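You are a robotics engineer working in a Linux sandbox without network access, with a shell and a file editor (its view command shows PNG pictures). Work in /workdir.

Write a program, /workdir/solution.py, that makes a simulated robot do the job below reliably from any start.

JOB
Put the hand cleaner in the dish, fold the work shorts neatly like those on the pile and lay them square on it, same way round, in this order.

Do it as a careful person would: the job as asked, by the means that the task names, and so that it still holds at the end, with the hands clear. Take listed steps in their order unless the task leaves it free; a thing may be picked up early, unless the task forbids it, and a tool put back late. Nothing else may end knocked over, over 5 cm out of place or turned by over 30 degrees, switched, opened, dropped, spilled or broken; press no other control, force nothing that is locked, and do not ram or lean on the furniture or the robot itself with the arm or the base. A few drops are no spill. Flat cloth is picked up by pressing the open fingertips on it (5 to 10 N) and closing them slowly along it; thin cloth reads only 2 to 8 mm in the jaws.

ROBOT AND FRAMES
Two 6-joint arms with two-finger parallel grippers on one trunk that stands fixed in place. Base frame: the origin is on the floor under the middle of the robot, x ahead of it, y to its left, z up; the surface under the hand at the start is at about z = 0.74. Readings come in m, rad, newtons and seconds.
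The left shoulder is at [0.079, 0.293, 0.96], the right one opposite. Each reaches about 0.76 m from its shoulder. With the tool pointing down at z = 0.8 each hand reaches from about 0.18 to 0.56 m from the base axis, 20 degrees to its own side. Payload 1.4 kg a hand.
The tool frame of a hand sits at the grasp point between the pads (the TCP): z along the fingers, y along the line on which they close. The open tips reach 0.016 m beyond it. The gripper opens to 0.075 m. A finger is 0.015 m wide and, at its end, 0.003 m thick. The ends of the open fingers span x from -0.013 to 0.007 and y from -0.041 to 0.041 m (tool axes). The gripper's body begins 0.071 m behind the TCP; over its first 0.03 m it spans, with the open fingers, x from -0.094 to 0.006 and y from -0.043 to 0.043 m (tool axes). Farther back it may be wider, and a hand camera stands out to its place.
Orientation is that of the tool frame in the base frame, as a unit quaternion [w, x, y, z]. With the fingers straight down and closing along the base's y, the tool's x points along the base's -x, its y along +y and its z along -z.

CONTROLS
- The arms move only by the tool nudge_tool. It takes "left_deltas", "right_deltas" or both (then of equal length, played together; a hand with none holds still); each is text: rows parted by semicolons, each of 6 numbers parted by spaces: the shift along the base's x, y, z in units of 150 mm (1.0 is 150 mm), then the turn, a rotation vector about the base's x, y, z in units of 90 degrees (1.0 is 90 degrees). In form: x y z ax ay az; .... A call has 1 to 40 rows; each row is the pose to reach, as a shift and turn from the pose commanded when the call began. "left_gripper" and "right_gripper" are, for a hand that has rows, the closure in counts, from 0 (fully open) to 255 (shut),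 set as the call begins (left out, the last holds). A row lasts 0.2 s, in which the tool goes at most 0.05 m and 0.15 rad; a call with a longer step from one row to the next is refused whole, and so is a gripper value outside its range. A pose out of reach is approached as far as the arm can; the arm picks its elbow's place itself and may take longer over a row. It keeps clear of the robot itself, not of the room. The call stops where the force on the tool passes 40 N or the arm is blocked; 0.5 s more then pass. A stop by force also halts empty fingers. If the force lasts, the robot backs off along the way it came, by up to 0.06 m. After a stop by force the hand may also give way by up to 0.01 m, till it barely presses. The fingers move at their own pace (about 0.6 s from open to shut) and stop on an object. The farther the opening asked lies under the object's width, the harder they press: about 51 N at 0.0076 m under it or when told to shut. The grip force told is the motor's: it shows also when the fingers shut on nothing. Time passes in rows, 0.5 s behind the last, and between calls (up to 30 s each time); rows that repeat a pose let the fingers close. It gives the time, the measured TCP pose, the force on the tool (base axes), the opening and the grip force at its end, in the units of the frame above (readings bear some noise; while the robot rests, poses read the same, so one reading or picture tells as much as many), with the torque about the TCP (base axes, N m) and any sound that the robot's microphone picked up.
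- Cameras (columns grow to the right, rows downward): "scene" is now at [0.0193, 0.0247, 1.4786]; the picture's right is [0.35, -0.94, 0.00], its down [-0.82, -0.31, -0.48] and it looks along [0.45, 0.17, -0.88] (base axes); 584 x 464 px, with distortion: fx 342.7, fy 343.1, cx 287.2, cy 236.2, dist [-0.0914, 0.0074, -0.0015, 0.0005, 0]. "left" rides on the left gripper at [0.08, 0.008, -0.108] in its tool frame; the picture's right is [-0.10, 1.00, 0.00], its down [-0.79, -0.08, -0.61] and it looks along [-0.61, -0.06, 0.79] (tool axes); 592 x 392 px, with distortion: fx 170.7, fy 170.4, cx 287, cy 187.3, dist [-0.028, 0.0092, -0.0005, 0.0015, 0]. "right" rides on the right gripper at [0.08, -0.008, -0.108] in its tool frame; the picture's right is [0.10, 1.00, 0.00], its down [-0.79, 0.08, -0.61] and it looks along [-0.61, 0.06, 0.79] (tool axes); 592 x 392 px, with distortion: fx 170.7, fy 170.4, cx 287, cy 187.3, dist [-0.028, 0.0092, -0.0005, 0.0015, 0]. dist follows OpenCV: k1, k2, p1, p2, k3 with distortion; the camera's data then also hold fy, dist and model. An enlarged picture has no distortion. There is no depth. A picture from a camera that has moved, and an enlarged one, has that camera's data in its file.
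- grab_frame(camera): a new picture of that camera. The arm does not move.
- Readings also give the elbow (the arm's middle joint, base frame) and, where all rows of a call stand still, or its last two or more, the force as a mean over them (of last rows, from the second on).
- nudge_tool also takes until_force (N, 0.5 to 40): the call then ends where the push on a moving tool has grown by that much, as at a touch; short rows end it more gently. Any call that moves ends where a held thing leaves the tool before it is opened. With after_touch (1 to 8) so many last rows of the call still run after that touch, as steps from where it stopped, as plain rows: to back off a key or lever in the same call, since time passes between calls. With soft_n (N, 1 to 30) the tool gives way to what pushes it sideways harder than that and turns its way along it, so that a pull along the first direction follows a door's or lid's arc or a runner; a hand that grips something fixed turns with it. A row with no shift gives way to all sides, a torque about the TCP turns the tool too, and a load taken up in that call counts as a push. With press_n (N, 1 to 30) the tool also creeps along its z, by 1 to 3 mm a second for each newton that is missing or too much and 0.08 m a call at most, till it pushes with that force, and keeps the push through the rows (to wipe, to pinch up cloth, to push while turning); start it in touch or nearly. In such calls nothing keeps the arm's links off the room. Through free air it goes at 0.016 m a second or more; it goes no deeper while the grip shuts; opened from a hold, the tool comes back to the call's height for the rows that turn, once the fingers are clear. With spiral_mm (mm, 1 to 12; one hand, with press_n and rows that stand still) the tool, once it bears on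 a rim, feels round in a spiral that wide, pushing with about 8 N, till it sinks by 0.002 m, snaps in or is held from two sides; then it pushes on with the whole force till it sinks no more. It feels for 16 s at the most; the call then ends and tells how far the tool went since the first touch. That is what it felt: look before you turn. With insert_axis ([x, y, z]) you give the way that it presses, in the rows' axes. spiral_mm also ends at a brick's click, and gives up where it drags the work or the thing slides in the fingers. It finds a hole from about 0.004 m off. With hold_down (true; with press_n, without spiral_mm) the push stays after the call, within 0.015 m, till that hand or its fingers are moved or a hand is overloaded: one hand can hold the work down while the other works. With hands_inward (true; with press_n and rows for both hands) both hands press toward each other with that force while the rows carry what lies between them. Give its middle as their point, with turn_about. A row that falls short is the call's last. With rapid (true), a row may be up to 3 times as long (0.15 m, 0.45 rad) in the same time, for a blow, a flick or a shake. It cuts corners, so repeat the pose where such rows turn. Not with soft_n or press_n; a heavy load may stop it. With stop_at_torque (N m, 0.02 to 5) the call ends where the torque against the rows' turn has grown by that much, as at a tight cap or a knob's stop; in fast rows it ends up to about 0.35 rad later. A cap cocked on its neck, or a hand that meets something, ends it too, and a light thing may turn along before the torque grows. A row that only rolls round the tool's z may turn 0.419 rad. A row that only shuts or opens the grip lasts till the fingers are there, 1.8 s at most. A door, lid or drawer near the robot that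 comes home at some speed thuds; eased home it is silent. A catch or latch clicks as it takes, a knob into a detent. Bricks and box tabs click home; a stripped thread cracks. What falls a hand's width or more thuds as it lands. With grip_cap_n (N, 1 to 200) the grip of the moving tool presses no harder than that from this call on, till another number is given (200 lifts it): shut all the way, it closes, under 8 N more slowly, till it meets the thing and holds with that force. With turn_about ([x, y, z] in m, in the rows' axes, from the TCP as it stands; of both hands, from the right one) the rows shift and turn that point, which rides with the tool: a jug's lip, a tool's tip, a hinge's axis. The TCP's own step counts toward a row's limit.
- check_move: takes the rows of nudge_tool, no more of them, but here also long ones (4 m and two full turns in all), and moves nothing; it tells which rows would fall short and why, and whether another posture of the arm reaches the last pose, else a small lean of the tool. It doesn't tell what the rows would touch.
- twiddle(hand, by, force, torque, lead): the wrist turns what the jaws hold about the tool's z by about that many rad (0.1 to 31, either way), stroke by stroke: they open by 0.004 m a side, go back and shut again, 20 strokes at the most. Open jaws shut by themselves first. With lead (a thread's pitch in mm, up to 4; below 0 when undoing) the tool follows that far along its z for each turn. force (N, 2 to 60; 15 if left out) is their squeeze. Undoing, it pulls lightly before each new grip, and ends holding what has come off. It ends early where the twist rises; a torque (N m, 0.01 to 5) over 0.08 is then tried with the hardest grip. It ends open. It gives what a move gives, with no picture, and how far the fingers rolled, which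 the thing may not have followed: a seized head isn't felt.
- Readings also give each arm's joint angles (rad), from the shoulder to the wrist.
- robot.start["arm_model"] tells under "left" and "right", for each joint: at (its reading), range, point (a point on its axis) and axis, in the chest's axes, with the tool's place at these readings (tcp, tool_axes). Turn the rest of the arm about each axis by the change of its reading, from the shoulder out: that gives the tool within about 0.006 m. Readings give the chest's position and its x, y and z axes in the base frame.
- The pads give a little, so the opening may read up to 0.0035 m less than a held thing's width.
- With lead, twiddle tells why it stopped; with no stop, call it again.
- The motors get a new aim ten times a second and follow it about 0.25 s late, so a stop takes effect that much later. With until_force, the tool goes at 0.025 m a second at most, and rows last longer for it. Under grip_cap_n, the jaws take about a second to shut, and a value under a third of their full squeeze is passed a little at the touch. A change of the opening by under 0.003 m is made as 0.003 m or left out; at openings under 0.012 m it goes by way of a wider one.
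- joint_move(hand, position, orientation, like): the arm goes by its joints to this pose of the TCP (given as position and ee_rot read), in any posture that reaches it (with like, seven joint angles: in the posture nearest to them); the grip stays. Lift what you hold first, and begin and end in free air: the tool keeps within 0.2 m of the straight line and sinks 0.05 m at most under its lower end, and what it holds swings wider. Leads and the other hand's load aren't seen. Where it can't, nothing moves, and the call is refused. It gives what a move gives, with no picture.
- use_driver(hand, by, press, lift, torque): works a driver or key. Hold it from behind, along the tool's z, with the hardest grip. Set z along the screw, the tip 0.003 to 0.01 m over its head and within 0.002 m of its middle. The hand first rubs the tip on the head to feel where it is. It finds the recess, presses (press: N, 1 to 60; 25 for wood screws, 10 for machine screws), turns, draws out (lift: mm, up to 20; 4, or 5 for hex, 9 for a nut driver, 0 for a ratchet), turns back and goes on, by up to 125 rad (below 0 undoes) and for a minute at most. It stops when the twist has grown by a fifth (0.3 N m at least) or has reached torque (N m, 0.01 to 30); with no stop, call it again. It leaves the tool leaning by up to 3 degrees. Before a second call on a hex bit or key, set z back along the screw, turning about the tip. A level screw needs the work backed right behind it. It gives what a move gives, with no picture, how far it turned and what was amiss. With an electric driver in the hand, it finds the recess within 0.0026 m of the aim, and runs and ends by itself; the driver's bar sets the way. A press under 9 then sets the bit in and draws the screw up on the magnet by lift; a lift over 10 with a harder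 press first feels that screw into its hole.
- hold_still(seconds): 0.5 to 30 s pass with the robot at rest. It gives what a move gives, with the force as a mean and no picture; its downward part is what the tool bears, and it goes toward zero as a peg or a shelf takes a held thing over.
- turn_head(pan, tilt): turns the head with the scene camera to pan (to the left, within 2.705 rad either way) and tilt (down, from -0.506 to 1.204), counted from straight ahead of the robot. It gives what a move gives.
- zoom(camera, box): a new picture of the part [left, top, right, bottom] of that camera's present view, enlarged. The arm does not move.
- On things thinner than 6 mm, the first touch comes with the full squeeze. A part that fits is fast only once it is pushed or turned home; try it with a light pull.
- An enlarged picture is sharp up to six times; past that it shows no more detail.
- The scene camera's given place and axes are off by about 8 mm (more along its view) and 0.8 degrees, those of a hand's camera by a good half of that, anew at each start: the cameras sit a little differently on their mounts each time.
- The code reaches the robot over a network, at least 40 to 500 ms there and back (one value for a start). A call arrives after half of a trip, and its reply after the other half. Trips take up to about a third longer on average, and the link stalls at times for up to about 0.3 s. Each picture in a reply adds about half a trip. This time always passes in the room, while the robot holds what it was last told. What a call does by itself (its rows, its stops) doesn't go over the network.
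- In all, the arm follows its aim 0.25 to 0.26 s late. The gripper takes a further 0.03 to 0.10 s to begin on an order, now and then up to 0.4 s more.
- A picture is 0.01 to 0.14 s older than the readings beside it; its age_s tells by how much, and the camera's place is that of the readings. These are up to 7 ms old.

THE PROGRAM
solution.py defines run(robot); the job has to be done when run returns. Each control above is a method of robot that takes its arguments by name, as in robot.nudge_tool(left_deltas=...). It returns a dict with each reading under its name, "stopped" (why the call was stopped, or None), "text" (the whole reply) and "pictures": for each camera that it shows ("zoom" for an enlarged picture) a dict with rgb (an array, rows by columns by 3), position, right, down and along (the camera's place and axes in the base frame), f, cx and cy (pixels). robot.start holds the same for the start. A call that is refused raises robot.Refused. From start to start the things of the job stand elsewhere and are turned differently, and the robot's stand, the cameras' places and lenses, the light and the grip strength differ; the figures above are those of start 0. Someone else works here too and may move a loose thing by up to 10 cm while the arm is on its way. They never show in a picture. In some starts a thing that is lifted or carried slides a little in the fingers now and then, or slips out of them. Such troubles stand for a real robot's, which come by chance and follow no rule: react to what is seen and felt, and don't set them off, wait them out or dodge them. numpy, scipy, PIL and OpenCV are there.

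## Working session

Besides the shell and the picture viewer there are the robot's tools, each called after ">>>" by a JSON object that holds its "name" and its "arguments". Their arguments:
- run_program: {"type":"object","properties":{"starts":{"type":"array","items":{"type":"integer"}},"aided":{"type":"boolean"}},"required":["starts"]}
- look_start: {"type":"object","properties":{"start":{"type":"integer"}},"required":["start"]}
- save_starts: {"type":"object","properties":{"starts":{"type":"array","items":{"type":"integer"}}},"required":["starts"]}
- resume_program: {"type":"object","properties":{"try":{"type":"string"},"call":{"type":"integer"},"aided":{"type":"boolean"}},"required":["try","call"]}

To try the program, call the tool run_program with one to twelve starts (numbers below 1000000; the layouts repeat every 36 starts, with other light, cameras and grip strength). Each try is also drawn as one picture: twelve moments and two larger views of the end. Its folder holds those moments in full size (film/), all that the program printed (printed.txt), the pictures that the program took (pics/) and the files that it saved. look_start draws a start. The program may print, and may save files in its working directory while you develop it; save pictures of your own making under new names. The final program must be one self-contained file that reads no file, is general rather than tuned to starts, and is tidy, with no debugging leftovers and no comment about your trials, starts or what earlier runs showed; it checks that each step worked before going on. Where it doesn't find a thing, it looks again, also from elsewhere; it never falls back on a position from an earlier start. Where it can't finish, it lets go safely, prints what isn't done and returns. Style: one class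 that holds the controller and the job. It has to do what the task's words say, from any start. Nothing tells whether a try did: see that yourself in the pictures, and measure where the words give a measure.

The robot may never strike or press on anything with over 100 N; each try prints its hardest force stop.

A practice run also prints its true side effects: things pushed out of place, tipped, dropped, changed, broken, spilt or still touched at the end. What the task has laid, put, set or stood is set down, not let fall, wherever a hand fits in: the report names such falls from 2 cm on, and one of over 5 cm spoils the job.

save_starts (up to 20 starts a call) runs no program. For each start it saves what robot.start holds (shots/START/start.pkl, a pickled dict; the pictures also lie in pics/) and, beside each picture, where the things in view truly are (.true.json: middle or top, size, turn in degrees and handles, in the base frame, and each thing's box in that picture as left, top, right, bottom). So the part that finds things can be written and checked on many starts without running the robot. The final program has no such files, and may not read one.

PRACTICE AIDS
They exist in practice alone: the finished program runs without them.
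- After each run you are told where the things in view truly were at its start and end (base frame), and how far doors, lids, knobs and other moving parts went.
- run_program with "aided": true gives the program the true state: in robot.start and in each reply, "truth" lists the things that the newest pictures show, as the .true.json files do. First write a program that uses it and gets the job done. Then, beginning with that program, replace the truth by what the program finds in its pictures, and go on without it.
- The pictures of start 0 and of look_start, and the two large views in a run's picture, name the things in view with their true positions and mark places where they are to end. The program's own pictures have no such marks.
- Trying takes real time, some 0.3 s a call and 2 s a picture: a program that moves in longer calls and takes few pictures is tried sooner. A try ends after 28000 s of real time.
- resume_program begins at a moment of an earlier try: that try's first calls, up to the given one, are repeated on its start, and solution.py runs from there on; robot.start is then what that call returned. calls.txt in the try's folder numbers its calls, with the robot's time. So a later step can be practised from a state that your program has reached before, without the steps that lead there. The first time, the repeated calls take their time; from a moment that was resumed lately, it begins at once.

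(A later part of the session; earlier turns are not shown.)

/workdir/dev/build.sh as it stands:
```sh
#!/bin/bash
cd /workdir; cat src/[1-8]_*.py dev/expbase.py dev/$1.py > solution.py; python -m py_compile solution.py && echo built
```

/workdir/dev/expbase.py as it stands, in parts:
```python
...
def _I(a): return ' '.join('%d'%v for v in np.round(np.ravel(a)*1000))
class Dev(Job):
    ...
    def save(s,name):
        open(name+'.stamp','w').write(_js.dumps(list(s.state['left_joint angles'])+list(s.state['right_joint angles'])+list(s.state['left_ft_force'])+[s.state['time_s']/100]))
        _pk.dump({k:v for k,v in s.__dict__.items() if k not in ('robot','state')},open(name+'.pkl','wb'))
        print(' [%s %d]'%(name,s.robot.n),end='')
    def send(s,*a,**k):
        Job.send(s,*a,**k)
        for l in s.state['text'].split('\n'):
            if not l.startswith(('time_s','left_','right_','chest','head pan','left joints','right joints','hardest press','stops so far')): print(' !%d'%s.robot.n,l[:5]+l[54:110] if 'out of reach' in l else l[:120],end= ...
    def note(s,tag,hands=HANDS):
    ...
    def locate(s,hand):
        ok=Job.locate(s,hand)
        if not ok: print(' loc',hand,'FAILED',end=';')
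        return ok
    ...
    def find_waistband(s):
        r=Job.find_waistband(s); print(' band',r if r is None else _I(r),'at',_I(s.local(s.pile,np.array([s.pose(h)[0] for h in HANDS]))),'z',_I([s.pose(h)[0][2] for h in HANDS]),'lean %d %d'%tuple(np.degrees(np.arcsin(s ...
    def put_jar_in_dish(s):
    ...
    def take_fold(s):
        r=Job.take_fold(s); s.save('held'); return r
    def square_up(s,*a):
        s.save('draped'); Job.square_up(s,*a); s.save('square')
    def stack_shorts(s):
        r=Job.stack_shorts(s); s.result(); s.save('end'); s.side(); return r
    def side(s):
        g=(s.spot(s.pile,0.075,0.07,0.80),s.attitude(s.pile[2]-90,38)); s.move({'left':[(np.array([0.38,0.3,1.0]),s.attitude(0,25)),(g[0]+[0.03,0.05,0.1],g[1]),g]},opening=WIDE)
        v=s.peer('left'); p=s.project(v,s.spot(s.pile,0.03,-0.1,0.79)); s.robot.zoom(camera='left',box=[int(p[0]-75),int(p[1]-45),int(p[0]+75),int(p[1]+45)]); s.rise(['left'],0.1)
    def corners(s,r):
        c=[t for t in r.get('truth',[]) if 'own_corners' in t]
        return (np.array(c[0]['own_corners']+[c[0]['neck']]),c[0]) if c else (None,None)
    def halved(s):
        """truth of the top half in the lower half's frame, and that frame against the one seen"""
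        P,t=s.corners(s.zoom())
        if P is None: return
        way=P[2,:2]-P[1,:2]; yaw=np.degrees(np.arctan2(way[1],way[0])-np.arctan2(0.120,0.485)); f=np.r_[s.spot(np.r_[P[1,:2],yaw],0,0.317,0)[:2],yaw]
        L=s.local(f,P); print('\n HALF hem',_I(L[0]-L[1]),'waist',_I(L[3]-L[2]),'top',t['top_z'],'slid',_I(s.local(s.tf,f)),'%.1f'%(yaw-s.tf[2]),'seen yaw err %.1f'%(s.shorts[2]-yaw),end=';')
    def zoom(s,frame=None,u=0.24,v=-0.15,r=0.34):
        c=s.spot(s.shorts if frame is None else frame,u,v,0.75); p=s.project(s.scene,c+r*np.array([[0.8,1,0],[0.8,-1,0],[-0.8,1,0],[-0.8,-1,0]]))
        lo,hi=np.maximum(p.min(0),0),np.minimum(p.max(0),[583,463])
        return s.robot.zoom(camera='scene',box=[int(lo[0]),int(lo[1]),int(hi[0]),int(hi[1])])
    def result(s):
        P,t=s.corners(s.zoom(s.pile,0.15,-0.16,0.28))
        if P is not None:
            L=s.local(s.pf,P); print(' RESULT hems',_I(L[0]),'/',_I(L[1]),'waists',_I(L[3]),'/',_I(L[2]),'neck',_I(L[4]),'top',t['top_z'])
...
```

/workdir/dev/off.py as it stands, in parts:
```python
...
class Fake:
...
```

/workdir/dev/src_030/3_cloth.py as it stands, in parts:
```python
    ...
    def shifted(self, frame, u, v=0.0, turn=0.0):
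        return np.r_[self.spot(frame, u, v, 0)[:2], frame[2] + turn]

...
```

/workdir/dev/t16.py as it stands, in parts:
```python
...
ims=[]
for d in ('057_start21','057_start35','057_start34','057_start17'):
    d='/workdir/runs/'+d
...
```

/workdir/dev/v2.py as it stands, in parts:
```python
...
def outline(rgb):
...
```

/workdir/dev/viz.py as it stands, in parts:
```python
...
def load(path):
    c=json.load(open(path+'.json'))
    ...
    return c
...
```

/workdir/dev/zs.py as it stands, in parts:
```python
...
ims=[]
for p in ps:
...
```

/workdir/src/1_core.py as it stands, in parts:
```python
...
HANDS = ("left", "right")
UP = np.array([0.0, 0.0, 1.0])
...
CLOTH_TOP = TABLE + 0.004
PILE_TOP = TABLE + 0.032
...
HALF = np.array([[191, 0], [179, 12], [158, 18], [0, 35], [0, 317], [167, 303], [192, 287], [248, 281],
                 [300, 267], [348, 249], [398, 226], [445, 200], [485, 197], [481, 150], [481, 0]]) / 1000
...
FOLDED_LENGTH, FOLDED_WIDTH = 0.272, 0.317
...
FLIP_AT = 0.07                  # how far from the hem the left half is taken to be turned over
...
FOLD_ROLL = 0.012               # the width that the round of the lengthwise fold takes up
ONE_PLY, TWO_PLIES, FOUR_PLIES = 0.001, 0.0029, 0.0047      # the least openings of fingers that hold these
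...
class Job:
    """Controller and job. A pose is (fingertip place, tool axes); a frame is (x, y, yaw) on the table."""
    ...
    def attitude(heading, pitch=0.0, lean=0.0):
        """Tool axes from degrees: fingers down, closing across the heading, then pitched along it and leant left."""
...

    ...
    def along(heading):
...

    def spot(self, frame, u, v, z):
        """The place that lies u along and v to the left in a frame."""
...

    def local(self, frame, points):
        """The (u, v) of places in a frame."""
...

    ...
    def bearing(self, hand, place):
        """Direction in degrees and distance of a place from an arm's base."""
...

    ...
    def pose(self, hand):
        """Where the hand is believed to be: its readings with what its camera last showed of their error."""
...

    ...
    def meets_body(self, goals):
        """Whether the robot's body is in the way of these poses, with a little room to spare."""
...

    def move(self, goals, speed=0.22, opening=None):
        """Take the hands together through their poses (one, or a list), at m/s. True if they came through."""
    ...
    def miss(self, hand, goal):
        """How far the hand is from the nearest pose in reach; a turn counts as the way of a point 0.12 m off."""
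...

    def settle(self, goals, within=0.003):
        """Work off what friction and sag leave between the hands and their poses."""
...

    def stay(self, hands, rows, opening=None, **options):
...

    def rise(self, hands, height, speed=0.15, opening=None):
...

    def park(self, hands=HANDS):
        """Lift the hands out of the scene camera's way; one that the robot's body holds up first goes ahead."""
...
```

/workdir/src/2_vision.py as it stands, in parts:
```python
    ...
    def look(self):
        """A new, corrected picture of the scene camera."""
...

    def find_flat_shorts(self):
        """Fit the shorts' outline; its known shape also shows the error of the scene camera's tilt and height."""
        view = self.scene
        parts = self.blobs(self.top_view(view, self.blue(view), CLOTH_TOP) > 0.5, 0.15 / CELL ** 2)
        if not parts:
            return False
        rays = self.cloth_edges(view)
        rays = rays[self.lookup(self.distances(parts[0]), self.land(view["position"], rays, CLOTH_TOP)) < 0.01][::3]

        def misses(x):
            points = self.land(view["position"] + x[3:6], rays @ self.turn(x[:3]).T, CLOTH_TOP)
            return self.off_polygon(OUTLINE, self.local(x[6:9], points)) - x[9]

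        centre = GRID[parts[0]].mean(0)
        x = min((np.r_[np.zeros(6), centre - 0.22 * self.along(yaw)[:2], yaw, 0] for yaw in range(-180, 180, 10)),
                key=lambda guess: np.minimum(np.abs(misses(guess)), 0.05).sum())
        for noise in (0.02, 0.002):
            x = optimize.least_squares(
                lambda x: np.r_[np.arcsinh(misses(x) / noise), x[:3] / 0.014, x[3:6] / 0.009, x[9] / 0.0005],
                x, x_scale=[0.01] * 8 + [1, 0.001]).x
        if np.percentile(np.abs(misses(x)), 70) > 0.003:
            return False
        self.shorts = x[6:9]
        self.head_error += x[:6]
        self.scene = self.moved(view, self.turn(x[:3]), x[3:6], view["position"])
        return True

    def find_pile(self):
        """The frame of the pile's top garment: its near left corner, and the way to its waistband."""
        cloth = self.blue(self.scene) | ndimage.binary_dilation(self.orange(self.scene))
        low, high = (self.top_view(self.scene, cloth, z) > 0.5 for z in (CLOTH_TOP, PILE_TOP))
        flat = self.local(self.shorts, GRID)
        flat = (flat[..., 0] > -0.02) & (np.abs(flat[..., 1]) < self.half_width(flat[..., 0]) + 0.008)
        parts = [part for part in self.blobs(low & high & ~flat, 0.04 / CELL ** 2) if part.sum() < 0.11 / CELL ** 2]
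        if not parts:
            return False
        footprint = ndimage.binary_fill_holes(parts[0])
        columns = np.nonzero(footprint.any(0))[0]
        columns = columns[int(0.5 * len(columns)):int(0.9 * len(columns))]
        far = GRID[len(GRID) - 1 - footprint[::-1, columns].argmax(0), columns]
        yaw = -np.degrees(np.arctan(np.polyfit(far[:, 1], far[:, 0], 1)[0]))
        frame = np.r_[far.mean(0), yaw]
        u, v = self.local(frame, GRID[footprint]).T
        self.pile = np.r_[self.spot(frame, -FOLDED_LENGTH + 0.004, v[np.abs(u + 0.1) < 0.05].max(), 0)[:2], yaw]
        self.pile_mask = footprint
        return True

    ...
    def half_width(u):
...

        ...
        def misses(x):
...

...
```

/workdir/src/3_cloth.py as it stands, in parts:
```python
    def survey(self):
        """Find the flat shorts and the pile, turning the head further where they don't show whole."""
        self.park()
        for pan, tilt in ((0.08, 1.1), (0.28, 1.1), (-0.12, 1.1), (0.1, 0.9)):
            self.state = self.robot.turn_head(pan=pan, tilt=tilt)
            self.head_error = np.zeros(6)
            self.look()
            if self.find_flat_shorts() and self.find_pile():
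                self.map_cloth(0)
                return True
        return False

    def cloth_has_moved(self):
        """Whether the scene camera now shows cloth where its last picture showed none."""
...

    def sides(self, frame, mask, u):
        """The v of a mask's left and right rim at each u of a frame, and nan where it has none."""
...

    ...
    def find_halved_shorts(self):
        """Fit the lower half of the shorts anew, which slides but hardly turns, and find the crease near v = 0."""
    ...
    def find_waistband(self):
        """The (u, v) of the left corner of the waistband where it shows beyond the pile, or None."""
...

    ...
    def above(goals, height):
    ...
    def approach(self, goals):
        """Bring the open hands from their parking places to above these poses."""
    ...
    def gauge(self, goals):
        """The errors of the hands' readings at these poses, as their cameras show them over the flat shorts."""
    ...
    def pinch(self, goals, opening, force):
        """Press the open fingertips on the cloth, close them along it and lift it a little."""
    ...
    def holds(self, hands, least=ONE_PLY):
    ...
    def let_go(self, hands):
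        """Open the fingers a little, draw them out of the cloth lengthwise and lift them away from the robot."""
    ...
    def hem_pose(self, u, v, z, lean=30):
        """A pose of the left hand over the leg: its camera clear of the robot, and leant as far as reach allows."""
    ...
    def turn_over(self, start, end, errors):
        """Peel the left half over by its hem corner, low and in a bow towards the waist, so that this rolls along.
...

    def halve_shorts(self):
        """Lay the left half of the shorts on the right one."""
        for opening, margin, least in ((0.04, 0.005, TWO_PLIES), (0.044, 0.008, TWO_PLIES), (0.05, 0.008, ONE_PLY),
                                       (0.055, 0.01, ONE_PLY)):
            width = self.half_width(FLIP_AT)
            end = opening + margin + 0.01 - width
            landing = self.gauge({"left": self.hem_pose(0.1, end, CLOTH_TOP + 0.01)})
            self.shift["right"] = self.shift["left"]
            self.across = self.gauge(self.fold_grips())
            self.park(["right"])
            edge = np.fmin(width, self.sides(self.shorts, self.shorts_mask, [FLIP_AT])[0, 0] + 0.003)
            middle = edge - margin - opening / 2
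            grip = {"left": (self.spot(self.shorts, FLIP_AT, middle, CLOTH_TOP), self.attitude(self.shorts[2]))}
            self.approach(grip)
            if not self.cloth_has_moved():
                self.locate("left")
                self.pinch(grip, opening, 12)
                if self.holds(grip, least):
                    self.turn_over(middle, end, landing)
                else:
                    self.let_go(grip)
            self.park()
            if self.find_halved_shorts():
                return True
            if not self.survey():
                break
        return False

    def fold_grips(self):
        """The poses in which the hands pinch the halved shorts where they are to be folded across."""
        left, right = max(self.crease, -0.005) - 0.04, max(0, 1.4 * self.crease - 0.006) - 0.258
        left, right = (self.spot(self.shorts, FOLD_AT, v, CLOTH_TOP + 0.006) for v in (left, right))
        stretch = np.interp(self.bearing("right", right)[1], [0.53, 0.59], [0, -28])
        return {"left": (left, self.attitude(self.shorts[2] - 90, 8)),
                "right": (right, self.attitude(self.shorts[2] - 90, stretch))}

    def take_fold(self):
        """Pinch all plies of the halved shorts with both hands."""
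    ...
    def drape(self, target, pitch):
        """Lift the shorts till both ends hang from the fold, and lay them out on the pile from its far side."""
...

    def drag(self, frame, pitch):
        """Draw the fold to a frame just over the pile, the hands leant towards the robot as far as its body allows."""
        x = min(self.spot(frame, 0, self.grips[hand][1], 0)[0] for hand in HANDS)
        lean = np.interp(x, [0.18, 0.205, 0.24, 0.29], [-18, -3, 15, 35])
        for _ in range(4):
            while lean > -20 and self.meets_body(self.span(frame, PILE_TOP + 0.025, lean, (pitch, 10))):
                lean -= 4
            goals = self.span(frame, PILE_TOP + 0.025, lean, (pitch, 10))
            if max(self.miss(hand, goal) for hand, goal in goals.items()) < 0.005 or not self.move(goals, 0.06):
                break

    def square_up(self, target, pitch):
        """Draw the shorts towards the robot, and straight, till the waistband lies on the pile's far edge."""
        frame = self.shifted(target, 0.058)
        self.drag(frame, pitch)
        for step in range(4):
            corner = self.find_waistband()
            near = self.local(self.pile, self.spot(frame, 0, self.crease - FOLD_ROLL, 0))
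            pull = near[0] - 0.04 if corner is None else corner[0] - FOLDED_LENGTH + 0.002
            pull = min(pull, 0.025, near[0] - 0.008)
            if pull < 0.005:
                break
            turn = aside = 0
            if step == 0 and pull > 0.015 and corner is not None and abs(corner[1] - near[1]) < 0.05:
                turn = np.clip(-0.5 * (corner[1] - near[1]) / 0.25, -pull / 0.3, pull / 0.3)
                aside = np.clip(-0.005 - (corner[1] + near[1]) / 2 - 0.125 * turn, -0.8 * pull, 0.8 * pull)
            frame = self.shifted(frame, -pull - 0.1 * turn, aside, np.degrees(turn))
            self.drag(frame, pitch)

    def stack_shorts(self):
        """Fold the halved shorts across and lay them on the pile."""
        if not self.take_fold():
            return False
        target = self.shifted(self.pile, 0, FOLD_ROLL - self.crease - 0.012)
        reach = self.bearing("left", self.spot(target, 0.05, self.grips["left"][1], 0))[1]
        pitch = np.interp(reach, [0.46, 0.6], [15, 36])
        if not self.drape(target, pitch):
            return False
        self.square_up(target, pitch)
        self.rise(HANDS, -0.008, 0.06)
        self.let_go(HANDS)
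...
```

```bash
cd /workdir; cp -r src dev/src_057; python - <<'E'
import re
p='/workdir/src/3_cloth.py'; s=open(p).read()
old=s[s.index("    def halve_shorts(self):"):s.index("    def fold_grips(self):")]
new='''    def halve_shorts(self):
        """Lay the left half of the shorts on the right one."""
        for opening, margin in ((0.04, 0.006), (0.044, 0.008), (0.05, 0.008), (0.055, 0.01)):
            width = self.half_width(FLIP_AT)
            end = opening + margin + 0.009 - width
            landing = self.gauge({"left": self.hem_pose(0.1, end, CLOTH_TOP + 0.01)})
            self.shift["right"] = self.shift["left"]
            self.across = self.gauge(self.fold_grips())
            self.park(["right"])
            edge = np.fmin(width + 0.02, self.sides(self.shorts, self.shorts_mask, [FLIP_AT])[0, 0] + 0.003)
            middle = np.fmax(edge - 0.003, min(edge, width)) - margin - opening / 2
            grip = {"left": (self.spot(self.shorts, FLIP_AT, middle, CLOTH_TOP), self.attitude(self.shorts[2]))}
            self.approach(grip)
            if not self.cloth_has_moved():
                self.locate("left")
                self.pinch(grip, opening, 12)
                if self.holds(grip):
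                    self.turn_over(middle, end if self.holds(grip, TWO_PLIES) else end - 0.012, landing)
                    self.park()
                    if self.find_halved_shorts():
                        return True
            if not self.survey():
                break
        return False

'''
new=new.replace('''            edge = np.fmin(width + 0.02, self.sides(self.shorts, self.shorts_mask, [FLIP_AT])[0, 0] + 0.003)
            middle = np.fmax(edge - 0.003, min(edge, width)) - margin - opening / 2
''','''            edge = np.fmin(width, self.sides(self.shorts, self.shorts_mask, [FLIP_AT])[0, 0] + 0.003)
            middle = edge - margin - opening / 2
''')
s=s.replace(old,new)
old=s[s.index("    def drag(self, frame, pitch):"):]
new='''    def drag(self, frame, pitch):
        """Draw the fold to a frame just over the pile, the hands leant towards the robot as far as its body allows."""
        lean = self.lean_at(min(self.spot(frame, 0, self.grips[hand][1], 0)[0] for hand in HANDS))
        for _ in range(4):
            while lean > -20 and self.meets_body(self.span(frame, PILE_TOP + 0.025, lean, (pitch, 10))):
                lean -= 4
            goals = self.span(frame, PILE_TOP + 0.025, lean, (pitch, 10))
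            if max(self.miss(hand, goal) for hand, goal in goals.items()) < 0.005:
                break
            if not self.move(goals, 0.06):
                return False
        return True

    @staticmethod
    def lean_at(x):
        """How far a hand low over the pile can lean towards the robot."""
        return np.interp(x, [0.18, 0.205, 0.24, 0.29], [-18, -3, 15, 35])

    def square_up(self, target, pitch):
        """Draw the shorts towards the robot, and straight, till the waistband lies on the pile's far edge."""
        frame = self.shifted(target, 0.058)
        self.drag(frame, pitch)
        for step in range(4):
            corner = self.find_waistband()
            near = self.local(self.pile, self.spot(frame, 0, self.crease - FOLD_ROLL, 0))
            pull = near[0] - 0.04 if corner is None else corner[0] - FOLDED_LENGTH - 0.001
            pull = min(pull, 0.025, near[0] - 0.008)
            if pull < 0.005:
                break
            turn = aside = 0
            if step == 0 and pull > 0.012 and corner is not None and abs(corner[1] - near[1]) < 0.04:
                turn = np.clip(-0.5 * (corner[1] - near[1]) / 0.25, -pull / 0.3, pull / 0.3)
                aside = np.clip(-0.005 - (corner[1] + near[1]) / 2 - 0.125 * turn, -0.8 * pull, 0.8 * pull)
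            frame = self.shifted(frame, -pull - 0.1 * turn, aside, np.degrees(turn))
            if not self.drag(frame, pitch):
                break

    def smooth_fold(self, pitch):
        """Let go, tip the crests that the fingers leave over towards the robot, and press them down."""
        way, starts, ends = self.along(self.pile[2]), {}, {}
        for hand, tilt in zip(HANDS, (pitch, 10)):
            place = np.r_[self.pose(hand)[0][:2], PILE_TOP + 0.012] - 0.016 * way
            axes = self.attitude(self.pile[2] - 90, tilt, self.lean_at(place[0]) - 5)
            starts[hand], ends[hand] = (place + 0.035 * way + 0.03 * UP, axes), (place, axes)
        self.rise(HANDS, -0.008, 0.06)
        self.let_go(HANDS)
        self.move(self.above(starts, 0.02), 0.15, 0.004)
        self.settle(starts, 0.004)
        self.move(ends, 0.05)
        self.stay(HANDS, 4, press_n=8, insert_axis=[0, 0, -1])
        self.move({hand: (self.pose(hand)[0] + [0.008, 0, 0.07], self.pose(hand)[1]) for hand in HANDS}, 0.1)

    def stack_shorts(self):
        """Fold the halved shorts across and lay them on the pile."""
        if not self.take_fold():
            return False
        target = self.shifted(self.pile, 0, FOLD_ROLL - self.crease - 0.012)
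        reach = self.bearing("left", self.spot(target, 0.05, self.grips["left"][1], 0))[1]
        pitch = np.interp(reach, [0.46, 0.6], [15, 36])
        if not self.drape(target, pitch):
            return False
        self.square_up(target, pitch)
        self.smooth_fold(pitch)
        self.move({"left": (np.array([0.38, 0.1, 0.95]), self.attitude(-50, 20)),
                   "right": (self.pose("right")[0] + [0.08, 0.03, 0.08], self.attitude(-45, 10))})
        self.park()
        return True
'''
s=s.replace(old,new); open(p,'w').write(s)

p='/workdir/dev/expbase.py'; s=open(p).read()
s=s.replace("L=s.local(f,P); print('\\n HALF hem'","s.lower=f; L=s.local(f,P); print('\\n HALF hem'")
s=s.replace("""        r=Job.take_fold(s); s.save('held'); return r
""","""        r=Job.take_fold(s); s.nspan=0
        if r:
            print(' grips',_I([s.local(s.lower,s.spot(s.shorts,*s.grips[h],0)) for h in HANDS]),end=';')
        s.save('held'); return r
    def span(s,*a):
        s.nspan=getattr(s,'nspan',99)+1
        if s.nspan==5:
            P,t=s.corners(s.robot.zoom(camera='scene',box=[200,100,583,400]))
            if P is not None:
                T=np.array([s.pose(h)[0] for h in HANDS]); e=T[0]-T[1]; d=np.linalg.norm(e); e/=d; Q=P-T[1]; al=Q@e
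                print('\\n HANG drop',_I(np.linalg.norm(Q-al[:,None]*e,axis=1)),'along',_I(al),'apart %d'%(d*1000),end=';')
        return Job.span(s,*a)
    def smooth_fold(s,*a):
        Job.smooth_fold(s,*a)
""")
s=s.replace("print(' !%d'%s.robot.n,l[:5]+l[54:110] if 'out of reach' in l else l[:120],end=';')","print(' !%d'%s.robot.n,l[:1]+('B' if 'body' in l else 'R') if 'out of reach' in l else l[:120],end=';')")
s=s.replace("""print(' band',r if r is None else _I(r),'at',_I(s.local(s.pile,np.array([s.pose(h)[0] for h in HANDS]))),'z',_I([s.pose(h)[0][2] for h in HANDS]),'lean %d %d'%tuple(np.degrees(np.arcsin(s.pose(h)[1][0,2])) for h in HANDS),'Fy %d %d'%(s.state['left_ft_force'][1],s.state['right_ft_force'][1]),end=';')""","""print(' band',r if r is None else _I(r),'at',_I(s.local(s.pile,np.array([s.pose(h)[0] for h in HANDS]))),end=';')""")
s=s.replace("r=Job.stack_shorts(s); s.result(); s.save('end'); s.side(); return r","r=Job.stack_shorts(s); s.result(); return r")
open(p,'w').write(s)
E
cd dev; cat off.py | head -40
```

```text
import sys,glob,json,pickle,time; sys.path.insert(0,'/workdir/dev')
from viz import load,sheet,Image
exec(''.join(open(p).read() for p in sorted(glob.glob('/workdir/src/[1-9]_*.py'))))
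class Fake:
    def __init__(s,st): s.start=pickle.load(open('/workdir/shots/%d/start.pkl'%(st%36),'rb')); s.pic=None
    def grab_frame(s,camera): return {'pictures':{camera:s.pic}}
def truth(st): return json.load(open('/workdir/shots/%d/pics/000_scene.true.json'%(st%36)))['things']
def setpose(j,hand,pic,opening):
    st=j.robot.start; c0=st['pictures'][hand]; s=j.state; j.state=st; t0,a0=j.read_pose(hand)
    M=lambda c:np.array([c['right'],c['down'],c['along']]).T
    ax=M(pic)@np.linalg.inv(M(c0))@a0; ax=Rotation.from_matrix(ax).as_matrix()
    tip=np.array(pic['position'])-ax@a0.T@(np.array(c0['position'])-t0)
    x,y,z,w=Rotation.from_matrix(ax).as_quat()
    j.state=dict(s,**{hand+'_position':tip-TIP*ax[:,2],hand+'_ee_rot':[w,x,y,z],hand+'_opening':opening}); j.robot.pic=pic
```

```bash
cd /workdir; python - <<'E'
p='/workdir/src/3_cloth.py'; s=open(p).read()
s=s.replace('''                    if self.find_halved_shorts():
                        return True
            if not self.survey():''','''                    if self.find_halved_shorts():
                        return True
                else:
                    self.let_go(grip)
            if not self.survey():''')
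open(p,'w').write(s)
E
cd dev; cat > t17.py <<'E'
from off import *
import inspect
src=open('/workdir/src/2_vision.py').read()
a=src.index('    def find_flat_shorts'); b=src.index('    def find_pile')
code=src[a:b].replace("        if np.percentile(np.abs(misses(x)), 70) > 0.003:","        print('  pct',np.round(np.percentile(np.abs(misses(x)),[40,50,60,70,90])*1000,1),np.round(x[:6]*1000),np.round(x[6:9],3),end='')\n        if False:")
exec('class J(Job):\n'+code)
for n in ('030','057','059','084','086','088','090','092'):
    j=J(Fake(26)); j.robot.pic=load('/workdir/runs/057_start26/pics/%s_scene'%n); j.look(); print(n,j.find_flat_shorts(),j.find_pile(),np.round(j.pile,3))
print('halved pictures:')
for d,n in (('057_start35',-4),('057_start21',-4),('057_start17',-5)):
    f=sorted(glob.glob('/workdir/runs/%s/pics/*_scene.png'%d))[n]
    j=J(Fake(26)); j.robot.pic=load(f[:-4]); j.look(); print(f[-14:],j.find_flat_shorts())
E
python t17.py
```

```text
  pct [0.2 0.3 0.4 0.5 0.9] [ -5. -21.   0.   0.   0.  -1.] [0.238 0.168 2.723]030 True True [ 0.246 -0.171 -2.191]
  pct [0.8 1.1 1.5 2.  4.7] [ -6. -20.   0.   0.   0.   3.] [0.238 0.17  2.91 ]057 True True [ 0.249 -0.174 -1.966]
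  pct [0.8 1.1 1.6 2.  4.8] [ -5. -21.   0.   0.   0.   1.] [0.238 0.171 2.898]059 True True [ 0.249 -0.173 -2.156]
  pct [1.5 2.  2.6 3.8 7.8] [-11. -28.   0.   0.   0.   4.] [0.24  0.173 3.437]084 True True [ 0.258 -0.179 -2.161]
  pct [1.2 1.6 2.6 3.7 8.4] [-11. -24.   0.   0.   0.   7.] [0.237 0.173 3.408]086 True True [ 0.255 -0.18  -1.787]
  pct [1.4 1.9 2.6 3.6 8.2] [ -5. -26.   0.   0.   0.   3.] [0.239 0.177 3.26 ]088 True True [ 0.256 -0.176 -1.979]
  pct [1.2 1.7 2.3 3.4 7. ] [-15. -24.  -0.  -0.   0.   8.] [0.237 0.173 3.426]090 True True [ 0.256 -0.179 -2.282]
  pct [1.6 2.1 2.9 4.  8.4] [-10. -27.   0.   0.   0.   2.] [0.238 0.175 3.403]092 True True [ 0.257 -0.177 -2.265]
halved pictures:
/068_scene.png False
/069_scene.png False
/069_scene.png False
```

```bash
cd /workdir; python - <<'E'
p='/workdir/src/2_vision.py'; s=open(p).read()
s=s.replace('''        """Fit the shorts' outline; its known shape also shows the error of the scene camera's tilt and height."""
        view = self.scene
''','''        """Fit the shorts' outline. Till they are handled, it also shows the scene camera's error in tilt and height."""
        view = self.scene
        doubt, slack = (0.02, 0.008) if self.grips else (1, 0.003)
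''')
s=s.replace('''                lambda x: np.r_[np.arcsinh(misses(x) / noise), x[:3] / 0.014, x[3:6] / 0.009, x[9] / 0.0005],
                x, x_scale=[0.01] * 8 + [1, 0.001]).x
        if np.percentile(np.abs(misses(x)), 70) > 0.003:''','''                lambda x: np.r_[np.arcsinh(misses(x) / noise), x[:6] / np.repeat([0.014, 0.009], 3) / doubt,
                                x[9] / 0.0005], x, x_scale=[0.01] * 8 + [1, 0.001]).x
        if np.percentile(np.abs(misses(x)), 70) > slack:''')
open(p,'w').write(s)
p='/workdir/src/3_cloth.py'; s=open(p).read()
s=s.replace('''            self.head_error = np.zeros(6)
            self.look()
''','''            if not self.grips:
                self.head_error = np.zeros(6)
            self.look()
''')
open(p,'w').write(s)
E
cd dev; cat > t17.py <<'E'
from off import *
j=Job(Fake(26))
for n in ('030','057','059','084','086','088','090','092'):
    j.robot.pic=load('/workdir/runs/057_start26/pics/%s_scene'%n); j.look(); print(n,j.find_flat_shorts(),j.find_pile(),np.round(j.pile,3),np.round(j.shorts,3),np.round(j.head_error*1000)); j.grips={'left':0}
E
python t17.py; cd ..; dev/build.sh f1
```

```text
030 True True [ 0.246 -0.171 -2.191] [0.238 0.168 2.723] [ -5. -21.   0.   0.   0.  -1.]
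057 True True [ 0.247 -0.171 -2.24 ] [0.236 0.171 2.848] [ -5. -21.   0.   0.   0.  -1.]
059 True True [ 0.247 -0.171 -2.208] [0.236 0.171 2.856] [ -5. -21.   0.   0.   0.  -1.]
084 True True [ 0.247 -0.171 -2.219] [0.23  0.178 3.156] [ -5. -21.   0.   0.   0.  -1.]
086 True True [ 0.247 -0.171 -2.034] [0.231 0.178 3.237] [ -5. -21.   0.   0.   0.  -1.]
088 True True [ 0.249 -0.173 -2.166] [0.231 0.176 3.167] [ -5. -22.   0.   0.   0.  -1.]
090 True True [ 0.247 -0.168 -2.69 ] [0.231 0.181 3.237] [ -5. -22.   0.   0.   0.  -1.]
092 True True [ 0.249 -0.171 -2.389] [0.231 0.179 3.301] [ -5. -22.   0.   0.   0.  -1.]
built
```

>>> {"name": "run_program", "arguments": {"starts": [26,21,17,20,5,3,12,24], "aided": true}}

```text
start 26: the program ran to its end; ended at 137 s after 102 calls; force stops 0; side effects: none; picture: runs/062_start26/film.png
truly, at the start (base frame, m): hand cleaner middle [0.372, -0.281, 0.798], turned -93.0 degrees; dish top [0.62, -0.234, 0.744], turned -112.0 degrees; blue work shorts middle [0.468, 0.19, 0.743], its own corners (two of the hem, then the upper outer ends) [[0.214, 0.494, 0.746], [0.247, -0.139, 0.746], [0.72, 0.004, 0.747], [0.699, 0.397, 0.751]], the middle of its top edge [0.71, 0.202, 0.742], 100% lying open; folded blue shorts middle [0.374, -0.325, 0.764], turned -91.0 degrees; folded blue shorts middle [0.354, -0.325, 0.748], turned -94.0 degrees; dish middle [0.62, -0.234, 0.75], turned -112.0 degrees
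truly, at the end (base frame, m): hand cleaner middle [0.62, -0.235, 0.77], turned -65.0 degrees; dish top [0.62, -0.234, 0.744], turned -112.0 degrees; blue work shorts middle [0.358, -0.3, 0.781], its own corners (two of the hem, then the upper outer ends) [[0.36, -0.44, 0.773], [0.439, -0.477, 0.768], [0.509, -0.362, 0.777], [0.507, -0.345, 0.794]], the middle of its top edge [0.51, -0.164, 0.777], 33% lying open; folded blue shorts middle [0.374, -0.325, 0.764], turned -91.0 degrees
layout 26 jar True; [jar 26] new46; pinch 2.8; rims 7 -189 u87; rims 2 -192 u82;
 HALF hem 38 82 waist 3 13 top 0.774 slid -11 -4 1.4 seen yaw err -1.5; crease -1; [half 57] new0; pinch 7.3 7.6; grips 214 -51 210 -267; [held 66]
 HANG drop 161 175 234 226 239 along -15 -70 30 35 205 apart 200; [draped 77] band 297 -11 at 59 -41 57 -236; band 276 3 at 37 -33 32 -229; [square 90] RESULT hems 127 -273 / 207 -309 waists 272 -176 / 275 -193 neck 272 5 top 0.804
Done.

start 21: the program ran to its end; ended at 170 s after 102 calls; force stops 0; side effects: none; picture: runs/062_start21/film.png
truly, at the start (base frame, m): hand cleaner middle [0.312, -0.282, 0.798], turned -88.0 degrees; dish top [0.544, -0.154, 0.744], turned -107.0 degrees; blue work shorts middle [0.418, 0.19, 0.743], its own corners (two of the hem, then the upper outer ends) [[0.164, 0.494, 0.746], [0.197, -0.139, 0.746], [0.67, 0.004, 0.747], [0.649, 0.397, 0.751]], the middle of its top edge [0.66, 0.202, 0.742], 100% lying open; folded blue shorts middle [0.318, -0.326, 0.764], turned -87.0 degrees; folded blue shorts middle [0.299, -0.328, 0.748], turned -90.0 degrees; dish middle [0.544, -0.154, 0.75], turned -107.0 degrees
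truly, at the end (base frame, m): hand cleaner middle [0.546, -0.151, 0.77], turned -34.0 degrees; dish top [0.544, -0.154, 0.744], turned -107.0 degrees; blue work shorts middle [0.303, -0.292, 0.782], its own corners (two of the hem, then the upper outer ends) [[0.384, -0.452, 0.774], [0.42, -0.432, 0.772], [0.461, -0.342, 0.776], [0.453, -0.341, 0.793]], the middle of its top edge [0.44, -0.153, 0.79], 30% lying open; folded blue shorts middle [0.318, -0.326, 0.764], turned -87.0 degrees; folded blue shorts middle [0.299, -0.328, 0.748], turned -90.0 degrees
layout 21 jar True; [jar 28] new0; pinch 3.9; rims 8 -190 u90; rims 1 -190 u80;
 HALF hem 8 -5 waist 3 7 top 0.767 slid -5 0 1.2 seen yaw err -0.9; crease 2; [half 58] new0; pinch 8.7 7.3; grips 216 -41 210 -261; [held 66]
 HANG drop 194 222 246 231 226 along -15 3 85 95 237 apart 226; [draped 77] band 291 11 at 58 -41 59 -265; band 276 7 at 43 -39 33 -261; [square 90] RESULT hems 198 -287 / 235 -269 waists 273 -180 / 281 -181 neck 270 8 top 0.803
Done.

start 17: the program ran to its end; ended at 158 s after 108 calls; force stops 0; side effects: none; picture: runs/062_start17/film.png
truly, at the start (base frame, m): hand cleaner middle [0.374, -0.354, 0.798], turned -91.0 degrees; dish top [0.623, -0.23, 0.744], turned -93.0 degrees; blue work shorts middle [0.468, 0.14, 0.743], its own corners (two of the hem, then the upper outer ends) [[0.214, 0.444, 0.746], [0.247, -0.189, 0.746], [0.72, -0.046, 0.747], [0.699, 0.347, 0.751]], the middle of its top edge [0.71, 0.152, 0.742], 100% lying open; folded blue shorts middle [0.378, -0.398, 0.764], turned -90.0 degrees; folded blue shorts middle [0.358, -0.4, 0.748], turned -92.0 degrees
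truly, at the end (base frame, m): hand cleaner middle [0.619, -0.228, 0.77], turned -49.0 degrees; dish top [0.623, -0.23, 0.744], turned -93.0 degrees; blue work shorts middle [0.358, -0.371, 0.781], its own corners (two of the hem, then the upper outer ends) [[0.424, -0.543, 0.777], [0.467, -0.515, 0.776], [0.513, -0.415, 0.775], [0.505, -0.429, 0.786]], the middle of its top edge [0.5, -0.237, 0.795], 32% lying open; folded blue shorts middle [0.377, -0.398, 0.764], turned -90.0 degrees; folded blue shorts middle [0.358, -0.4, 0.748], turned -92.0 degrees
layout 17 jar True; [jar 26] new2; pinch 2.5; rims 7 -192 u90; rims -7 -196 u76;
 HALF hem 39 73 waist 4 1 top 0.771 slid -5 -2 1.0 seen yaw err -0.2; crease -2; [half 56] new0; pinch 6.9 8.5; grips 225 -39 226 -253; [held 66]
 HANG drop 181 203 238 221 222 along -38 -35 51 40 201 apart 208; [draped 77] band 297 2 at 58 -43 59 -258; band 279 6 at 40 -38 32 -253; band 271 2 at 30 -37 21 -253; [square 96] RESULT hems 185 -303 / 228 -275 waists 266 -189 / 274 -175 neck 261 3 top 0.8
Done.

start 20: the program ran to its end; ended at 159 s after 107 calls; force stops 0; side effects: none; picture: runs/062_start20/film.png
truly, at the start (base frame, m): hand cleaner middle [0.306, -0.284, 0.798], turned -89.0 degrees; dish top [0.612, -0.126, 0.744], turned -100.0 degrees; blue work shorts middle [0.418, 0.24, 0.743], its own corners (two of the hem, then the upper outer ends) [[0.164, 0.544, 0.746], [0.197, -0.089, 0.746], [0.67, 0.054, 0.747], [0.649, 0.447, 0.751]], the middle of its top edge [0.66, 0.252, 0.742], 100% lying open; folded blue shorts middle [0.311, -0.328, 0.764], turned -88.0 degrees; folded blue shorts middle [0.291, -0.331, 0.748], turned -91.0 degrees; dish middle [0.612, -0.126, 0.75],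 turned -100.0 degrees
truly, at the end (base frame, m): hand cleaner middle [0.607, -0.133, 0.77], turned -20.0 degrees; dish top [0.612, -0.126, 0.744], turned -100.0 degrees; blue work shorts middle [0.29, -0.302, 0.782], its own corners (two of the hem, then the upper outer ends) [[0.32, -0.489, 0.766], [0.342, -0.497, 0.776], [0.46, -0.36, 0.775], [0.44, -0.344, 0.793]], the middle of its top edge [0.446, -0.163, 0.782], 32% lying open
layout 20 jar True; [jar 27] new0; pinch 3.7; rims 21 -192 u90; rims 2 -191 u62; rims 1 -191 u61;
 HALF hem 0 14 waist -6 8 top 0.769 slid -8 -3 1.2 seen yaw err -1.3; crease 0; [half 60] new0; pinch 10.0 7.5; grips 205 -45 201 -262; [held 68]
 HANG drop 159 153 234 212 241 along -69 -94 10 25 158 apart 187; [draped 79] band 302 -24 at 59 -43 56 -225; !95 lB; [square 95] RESULT hems 142 -319 / 164 -328 waists 267 -178 / 287 -195 neck 280 2 top 0.821
Done.

start 5: the program ran to its end; ended at 138 s after 106 calls; force stops 0; side effects: none; picture: runs/062_start5/film.png
truly, at the start (base frame, m): hand cleaner middle [0.306, -0.27, 0.798], turned -90.0 degrees; dish top [0.568, -0.177, 0.744], turned -89.0 degrees; blue work shorts middle [0.46, 0.252, 0.743], its own corners (two of the hem, then the upper outer ends) [[0.182, 0.534, 0.747], [0.267, -0.095, 0.746], [0.726, 0.088, 0.747], [0.673, 0.477, 0.751]], the middle of its top edge [0.7, 0.284, 0.742], 100% lying open; folded blue shorts middle [0.31, -0.314, 0.764], turned -89.0 degrees; folded blue shorts middle [0.29, -0.317, 0.748], turned -92.0 degrees; dish middle [0.568, -0.177, 0.75], turned -89.0 degrees
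truly, at the end (base frame, m): hand cleaner middle [0.568, -0.178, 0.77], turned -31.0 degrees; dish top [0.568, -0.177, 0.744], turned -89.0 degrees; blue work shorts middle [0.295, -0.297, 0.781], its own corners (two of the hem, then the upper outer ends) [[0.365, -0.465, 0.773], [0.375, -0.473, 0.784], [0.457, -0.344, 0.776], [0.44, -0.346, 0.797]], the middle of its top edge [0.442, -0.156, 0.789], 31% lying open; folded blue shorts middle [0.31, -0.314, 0.764], turned -89.0 degrees
layout 5 jar True; [jar 26] new0; pinch 3.9; rims 5 -192 u88; rims 6 -192 u80; rims -4 -192 u67;
 HALF hem 0 4 waist -4 4 top 0.767 slid -4 0 0.9 seen yaw err -0.1; crease 3; [half 57] new0; pinch 8.4 9.6; grips 212 -28 211 -246; [held 66]
 HANG drop 184 181 247 225 233 along -45 -64 51 51 203 apart 214; [draped 77] band 285 -4 at 58 -41 56 -263; band 275 -4 at 46 -35 39 -255; [square 94] RESULT hems 191 -310 / 201 -318 waists 268 -192 / 285 -191 neck 274 -2 top 0.801
Done.

start 3: the program ran to its end; ended at 248 s after 145 calls; force stops 0; side effects: none; picture: runs/062_start3/film.png
truly, at the start (base frame, m): hand cleaner middle [0.367, -0.229, 0.798], turned -87.0 degrees; dish top [0.697, -0.221, 0.744], turned -113.0 degrees; blue work shorts middle [0.468, 0.24, 0.743], its own corners (two of the hem, then the upper outer ends) [[0.214, 0.544, 0.746], [0.247, -0.089, 0.746], [0.72, 0.054, 0.747], [0.699, 0.447, 0.751]], the middle of its top edge [0.71, 0.252, 0.742], 100% lying open; folded blue shorts middle [0.373, -0.272, 0.764], turned -86.0 degrees; folded blue shorts middle [0.355, -0.273, 0.748], turned -88.0 degrees
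truly, at the end (base frame, m): hand cleaner middle [0.696, -0.223, 0.77], turned -69.0 degrees; dish top [0.697, -0.221, 0.744], turned -113.0 degrees; blue work shorts middle [0.337, -0.283, 0.78], its own corners (two of the hem, then the upper outer ends) [[0.408, -0.378, 0.773], [0.442, -0.437, 0.763], [0.507, -0.354, 0.781], [0.453, -0.348, 0.81]], the middle of its top edge [0.495, -0.171, 0.794], 33% lying open; folded blue shorts middle [0.373, -0.272, 0.764], turned -86.0 degrees
layout 3 jar True; [jar 27] new30; pinch 0.0; new29; pinch 2.1; rims 30 -193 u91; rims 12 -194 u61; rims 0 -193 u40;
 HALF hem -28 74 waist -31 9 top 0.771 slid -10 0 1.1 seen yaw err -0.4; crease 20; [half 86] new7; pinch 5.9 3.4; pinch 9.8; grips 186 -13 185 -228; [held 103]
 HANG drop 179 189 247 181 250 along -11 -73 -10 4 146 apart 208; [draped 114] band 308 -60 at 59 -40 57 -255; band 295 -61 at 33 -37 32 -254; band 278 -65 at 12 -40 11 -257; [square 132] RESULT hems 167 -266 / 196 -327 waists 214 -239 / 267 -249 neck 268 -66 top 0.81
Done.

start 12: the program ran to its end; ended at 150 s after 104 calls; force stops 0; side effects: none; picture: runs/062_start12/film.png
truly, at the start (base frame, m): hand cleaner middle [0.377, -0.214, 0.798], turned -88.0 degrees; dish top [0.677, -0.19, 0.744], turned -127.0 degrees; blue work shorts middle [0.494, 0.339, 0.743], its own corners (two of the hem, then the upper outer ends) [[0.239, 0.642, 0.747], [0.275, 0.009, 0.747], [0.747, 0.155, 0.747], [0.724, 0.547, 0.751]], the middle of its top edge [0.736, 0.353, 0.742], 100% lying open; folded blue shorts middle [0.382, -0.257, 0.764], turned -87.0 degrees; folded blue shorts middle [0.363, -0.259, 0.748], turned -90.0 degrees; dish middle [0.677, -0.19, 0.75], turned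 -127.0 degrees
truly, at the end (base frame, m): hand cleaner middle [0.678, -0.195, 0.77], turned -76.0 degrees; dish top [0.677, -0.19, 0.744], turned -127.0 degrees; blue work shorts middle [0.366, -0.231, 0.781], its own corners (two of the hem, then the upper outer ends) [[0.447, -0.385, 0.773], [0.462, -0.401, 0.768], [0.527, -0.294, 0.776], [0.508, -0.264, 0.79]], the middle of its top edge [0.505, -0.096, 0.779], 32% lying open; folded blue shorts middle [0.382, -0.257, 0.764], turned -87.0 degrees
layout 12 jar True; [jar 25] new11; pinch 8.1; rims None u88; rims None u72;
 HALF hem 8 19 waist -8 22 top 0.766 slid -14 -5 1.5 seen yaw err -1.2; crease 11; [half 55] new268; pinch 10.1 6.1; grips 211 -29 210 -247; [held 65]
 HANG drop 191 193 249 227 244 along -36 -61 37 62 211 apart 219; [draped 76] band 303 -18 at 61 -43 59 -264; band 278 -7 at 33 -33 35 -253; band 272 -1 at 26 -31 29 -252; [square 92] RESULT hems 197 -289 / 211 -306 waists 264 -172 / 282 -203 neck 270 -4 top 0.8
Done.

start 24: the program ran to its end; ended at 167 s after 109 calls; force stops 0; side effects: none; picture: runs/062_start24/film.png
truly, at the start (base frame, m): hand cleaner middle [0.425, -0.244, 0.798], turned -89.0 degrees; dish top [0.691, -0.246, 0.744], turned -118.0 degrees; blue work shorts middle [0.518, 0.24, 0.743], its own corners (two of the hem, then the upper outer ends) [[0.264, 0.544, 0.746], [0.297, -0.089, 0.746], [0.77, 0.054, 0.747], [0.749, 0.446, 0.751]], the middle of its top edge [0.76, 0.252, 0.742], 100% lying open; folded blue shorts middle [0.43, -0.287, 0.764], turned -87.0 degrees; folded blue shorts middle [0.411, -0.289, 0.748], turned -90.0 degrees
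truly, at the end (base frame, m): hand cleaner middle [0.688, -0.248, 0.77], turned -90.0 degrees; dish top [0.691, -0.246, 0.744], turned -118.0 degrees; blue work shorts middle [0.412, -0.271, 0.781], its own corners (two of the hem, then the upper outer ends) [[0.463, -0.44, 0.77], [0.48, -0.463, 0.778], [0.58, -0.295, 0.776], [0.565, -0.306, 0.792]], the middle of its top edge [0.547, -0.114, 0.791], 33% lying open
layout 24 jar True; [jar 28] new24; pinch 3.6; rims 7 -193 u87; rims -2 -193 u75;
 HALF hem 4 1 waist 0 9 top 0.767 slid -3 -1 0.9 seen yaw err -0.3; crease 4; [half 60] new1; pinch 8.8 9.2; grips 216 -37 214 -260; [held 71]
 HANG drop 161 152 245 222 220 along -47 -67 74 69 224 apart 206; [draped 82] band 284 3 at 59 -41 55 -253; band 278 5 at 48 -40 47 -252; band 275 7 at 41 -38 40 -250; [square 96] RESULT hems 164 -313 / 180 -336 waists 273 -184 / 288 -174 neck 265 9 top 0.803
Done.
```

```bash
cd /workdir/dev; python zs.py 062 0:1 8 240; cp ../pics/a.png ../pics/b.png; python res.py 062 -1: 8 0.545; python - <<'E'
import cv2,numpy as np
a=cv2.imread('/workdir/pics/a.png'); b=cv2.imread('/workdir/pics/b.png'); w=max(a.shape[1],b.shape[1])
p=lambda i:np.pad(i,((0,0),(0,w-i.shape[1]),(0,0)))
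cv2.imwrite('/workdir/pics/a.png',np.vstack([p(b),p(a)]))
E
```

```text
(no output)
```

View /workdir/pics/a.png

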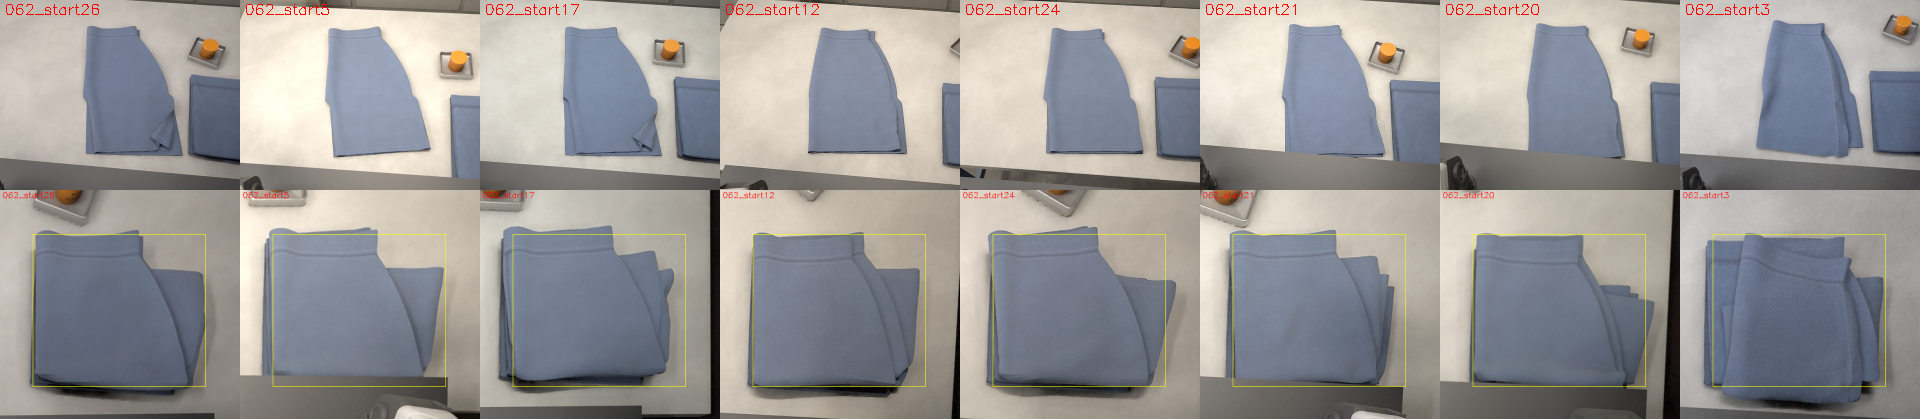

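```bash
cd /workdir; for r in $(seq -w 020 053); do x=$(cat runs/0${r#0}_*/printed.txt 2>/dev/null | grep -oE 'pinch [0-9.]+;' | sed 's/pinch //; s/;//' | tr '\n' ' '); [ -n "$x" ] && echo "$r: $x"; done; grep -n "pinch(" dev/src_030/3_cloth.py dev/e1[0-3].py dev/e[6-9].py | cut -c1-220; ls runs/053_start4; grep -n "opening, margin" runs/053_start4/*.py runs/047_*/*.py 2>/dev/null| cut -c1-200 | head
```

```text
036: 4.0 0.0 0.0 3.3 3.5 3.8 3.0 3.3 3.7 3.9 
038: 8.0 
040: 3.6 3.7 3.5 3.8 3.7 3.6 
046: 3.8 
047: 3.5 
048: 3.5 
053: 4.0 6.7 3.6 3.9 3.8 3.7 
dev/src_030/3_cloth.py:68:    def pinch(self, goals, opening, force):
dev/src_030/3_cloth.py:107:            if self.pinch(grip, opening, force)[0] > HOLDS:
dev/src_030/3_cloth.py:134:        return self.pinch(self.fold_grips(), opening, force)
dev/e10.py:17:    def pinch(s,*a):
dev/e10.py:18:        Dev.pinch(s,*a); s.shot()
dev/e7.py:16:        s.approach(grip); s.locate("left"); s.pinch(grip, opening, force)
calls.txt
draped.pkl
draped.stamp
end.pkl
end.stamp
film
film.png
half.pkl
half.stamp
held.pkl
held.stamp
jar.pkl
jar.stamp
pics
printed.txt
solution.py
square.pkl
square.stamp
```

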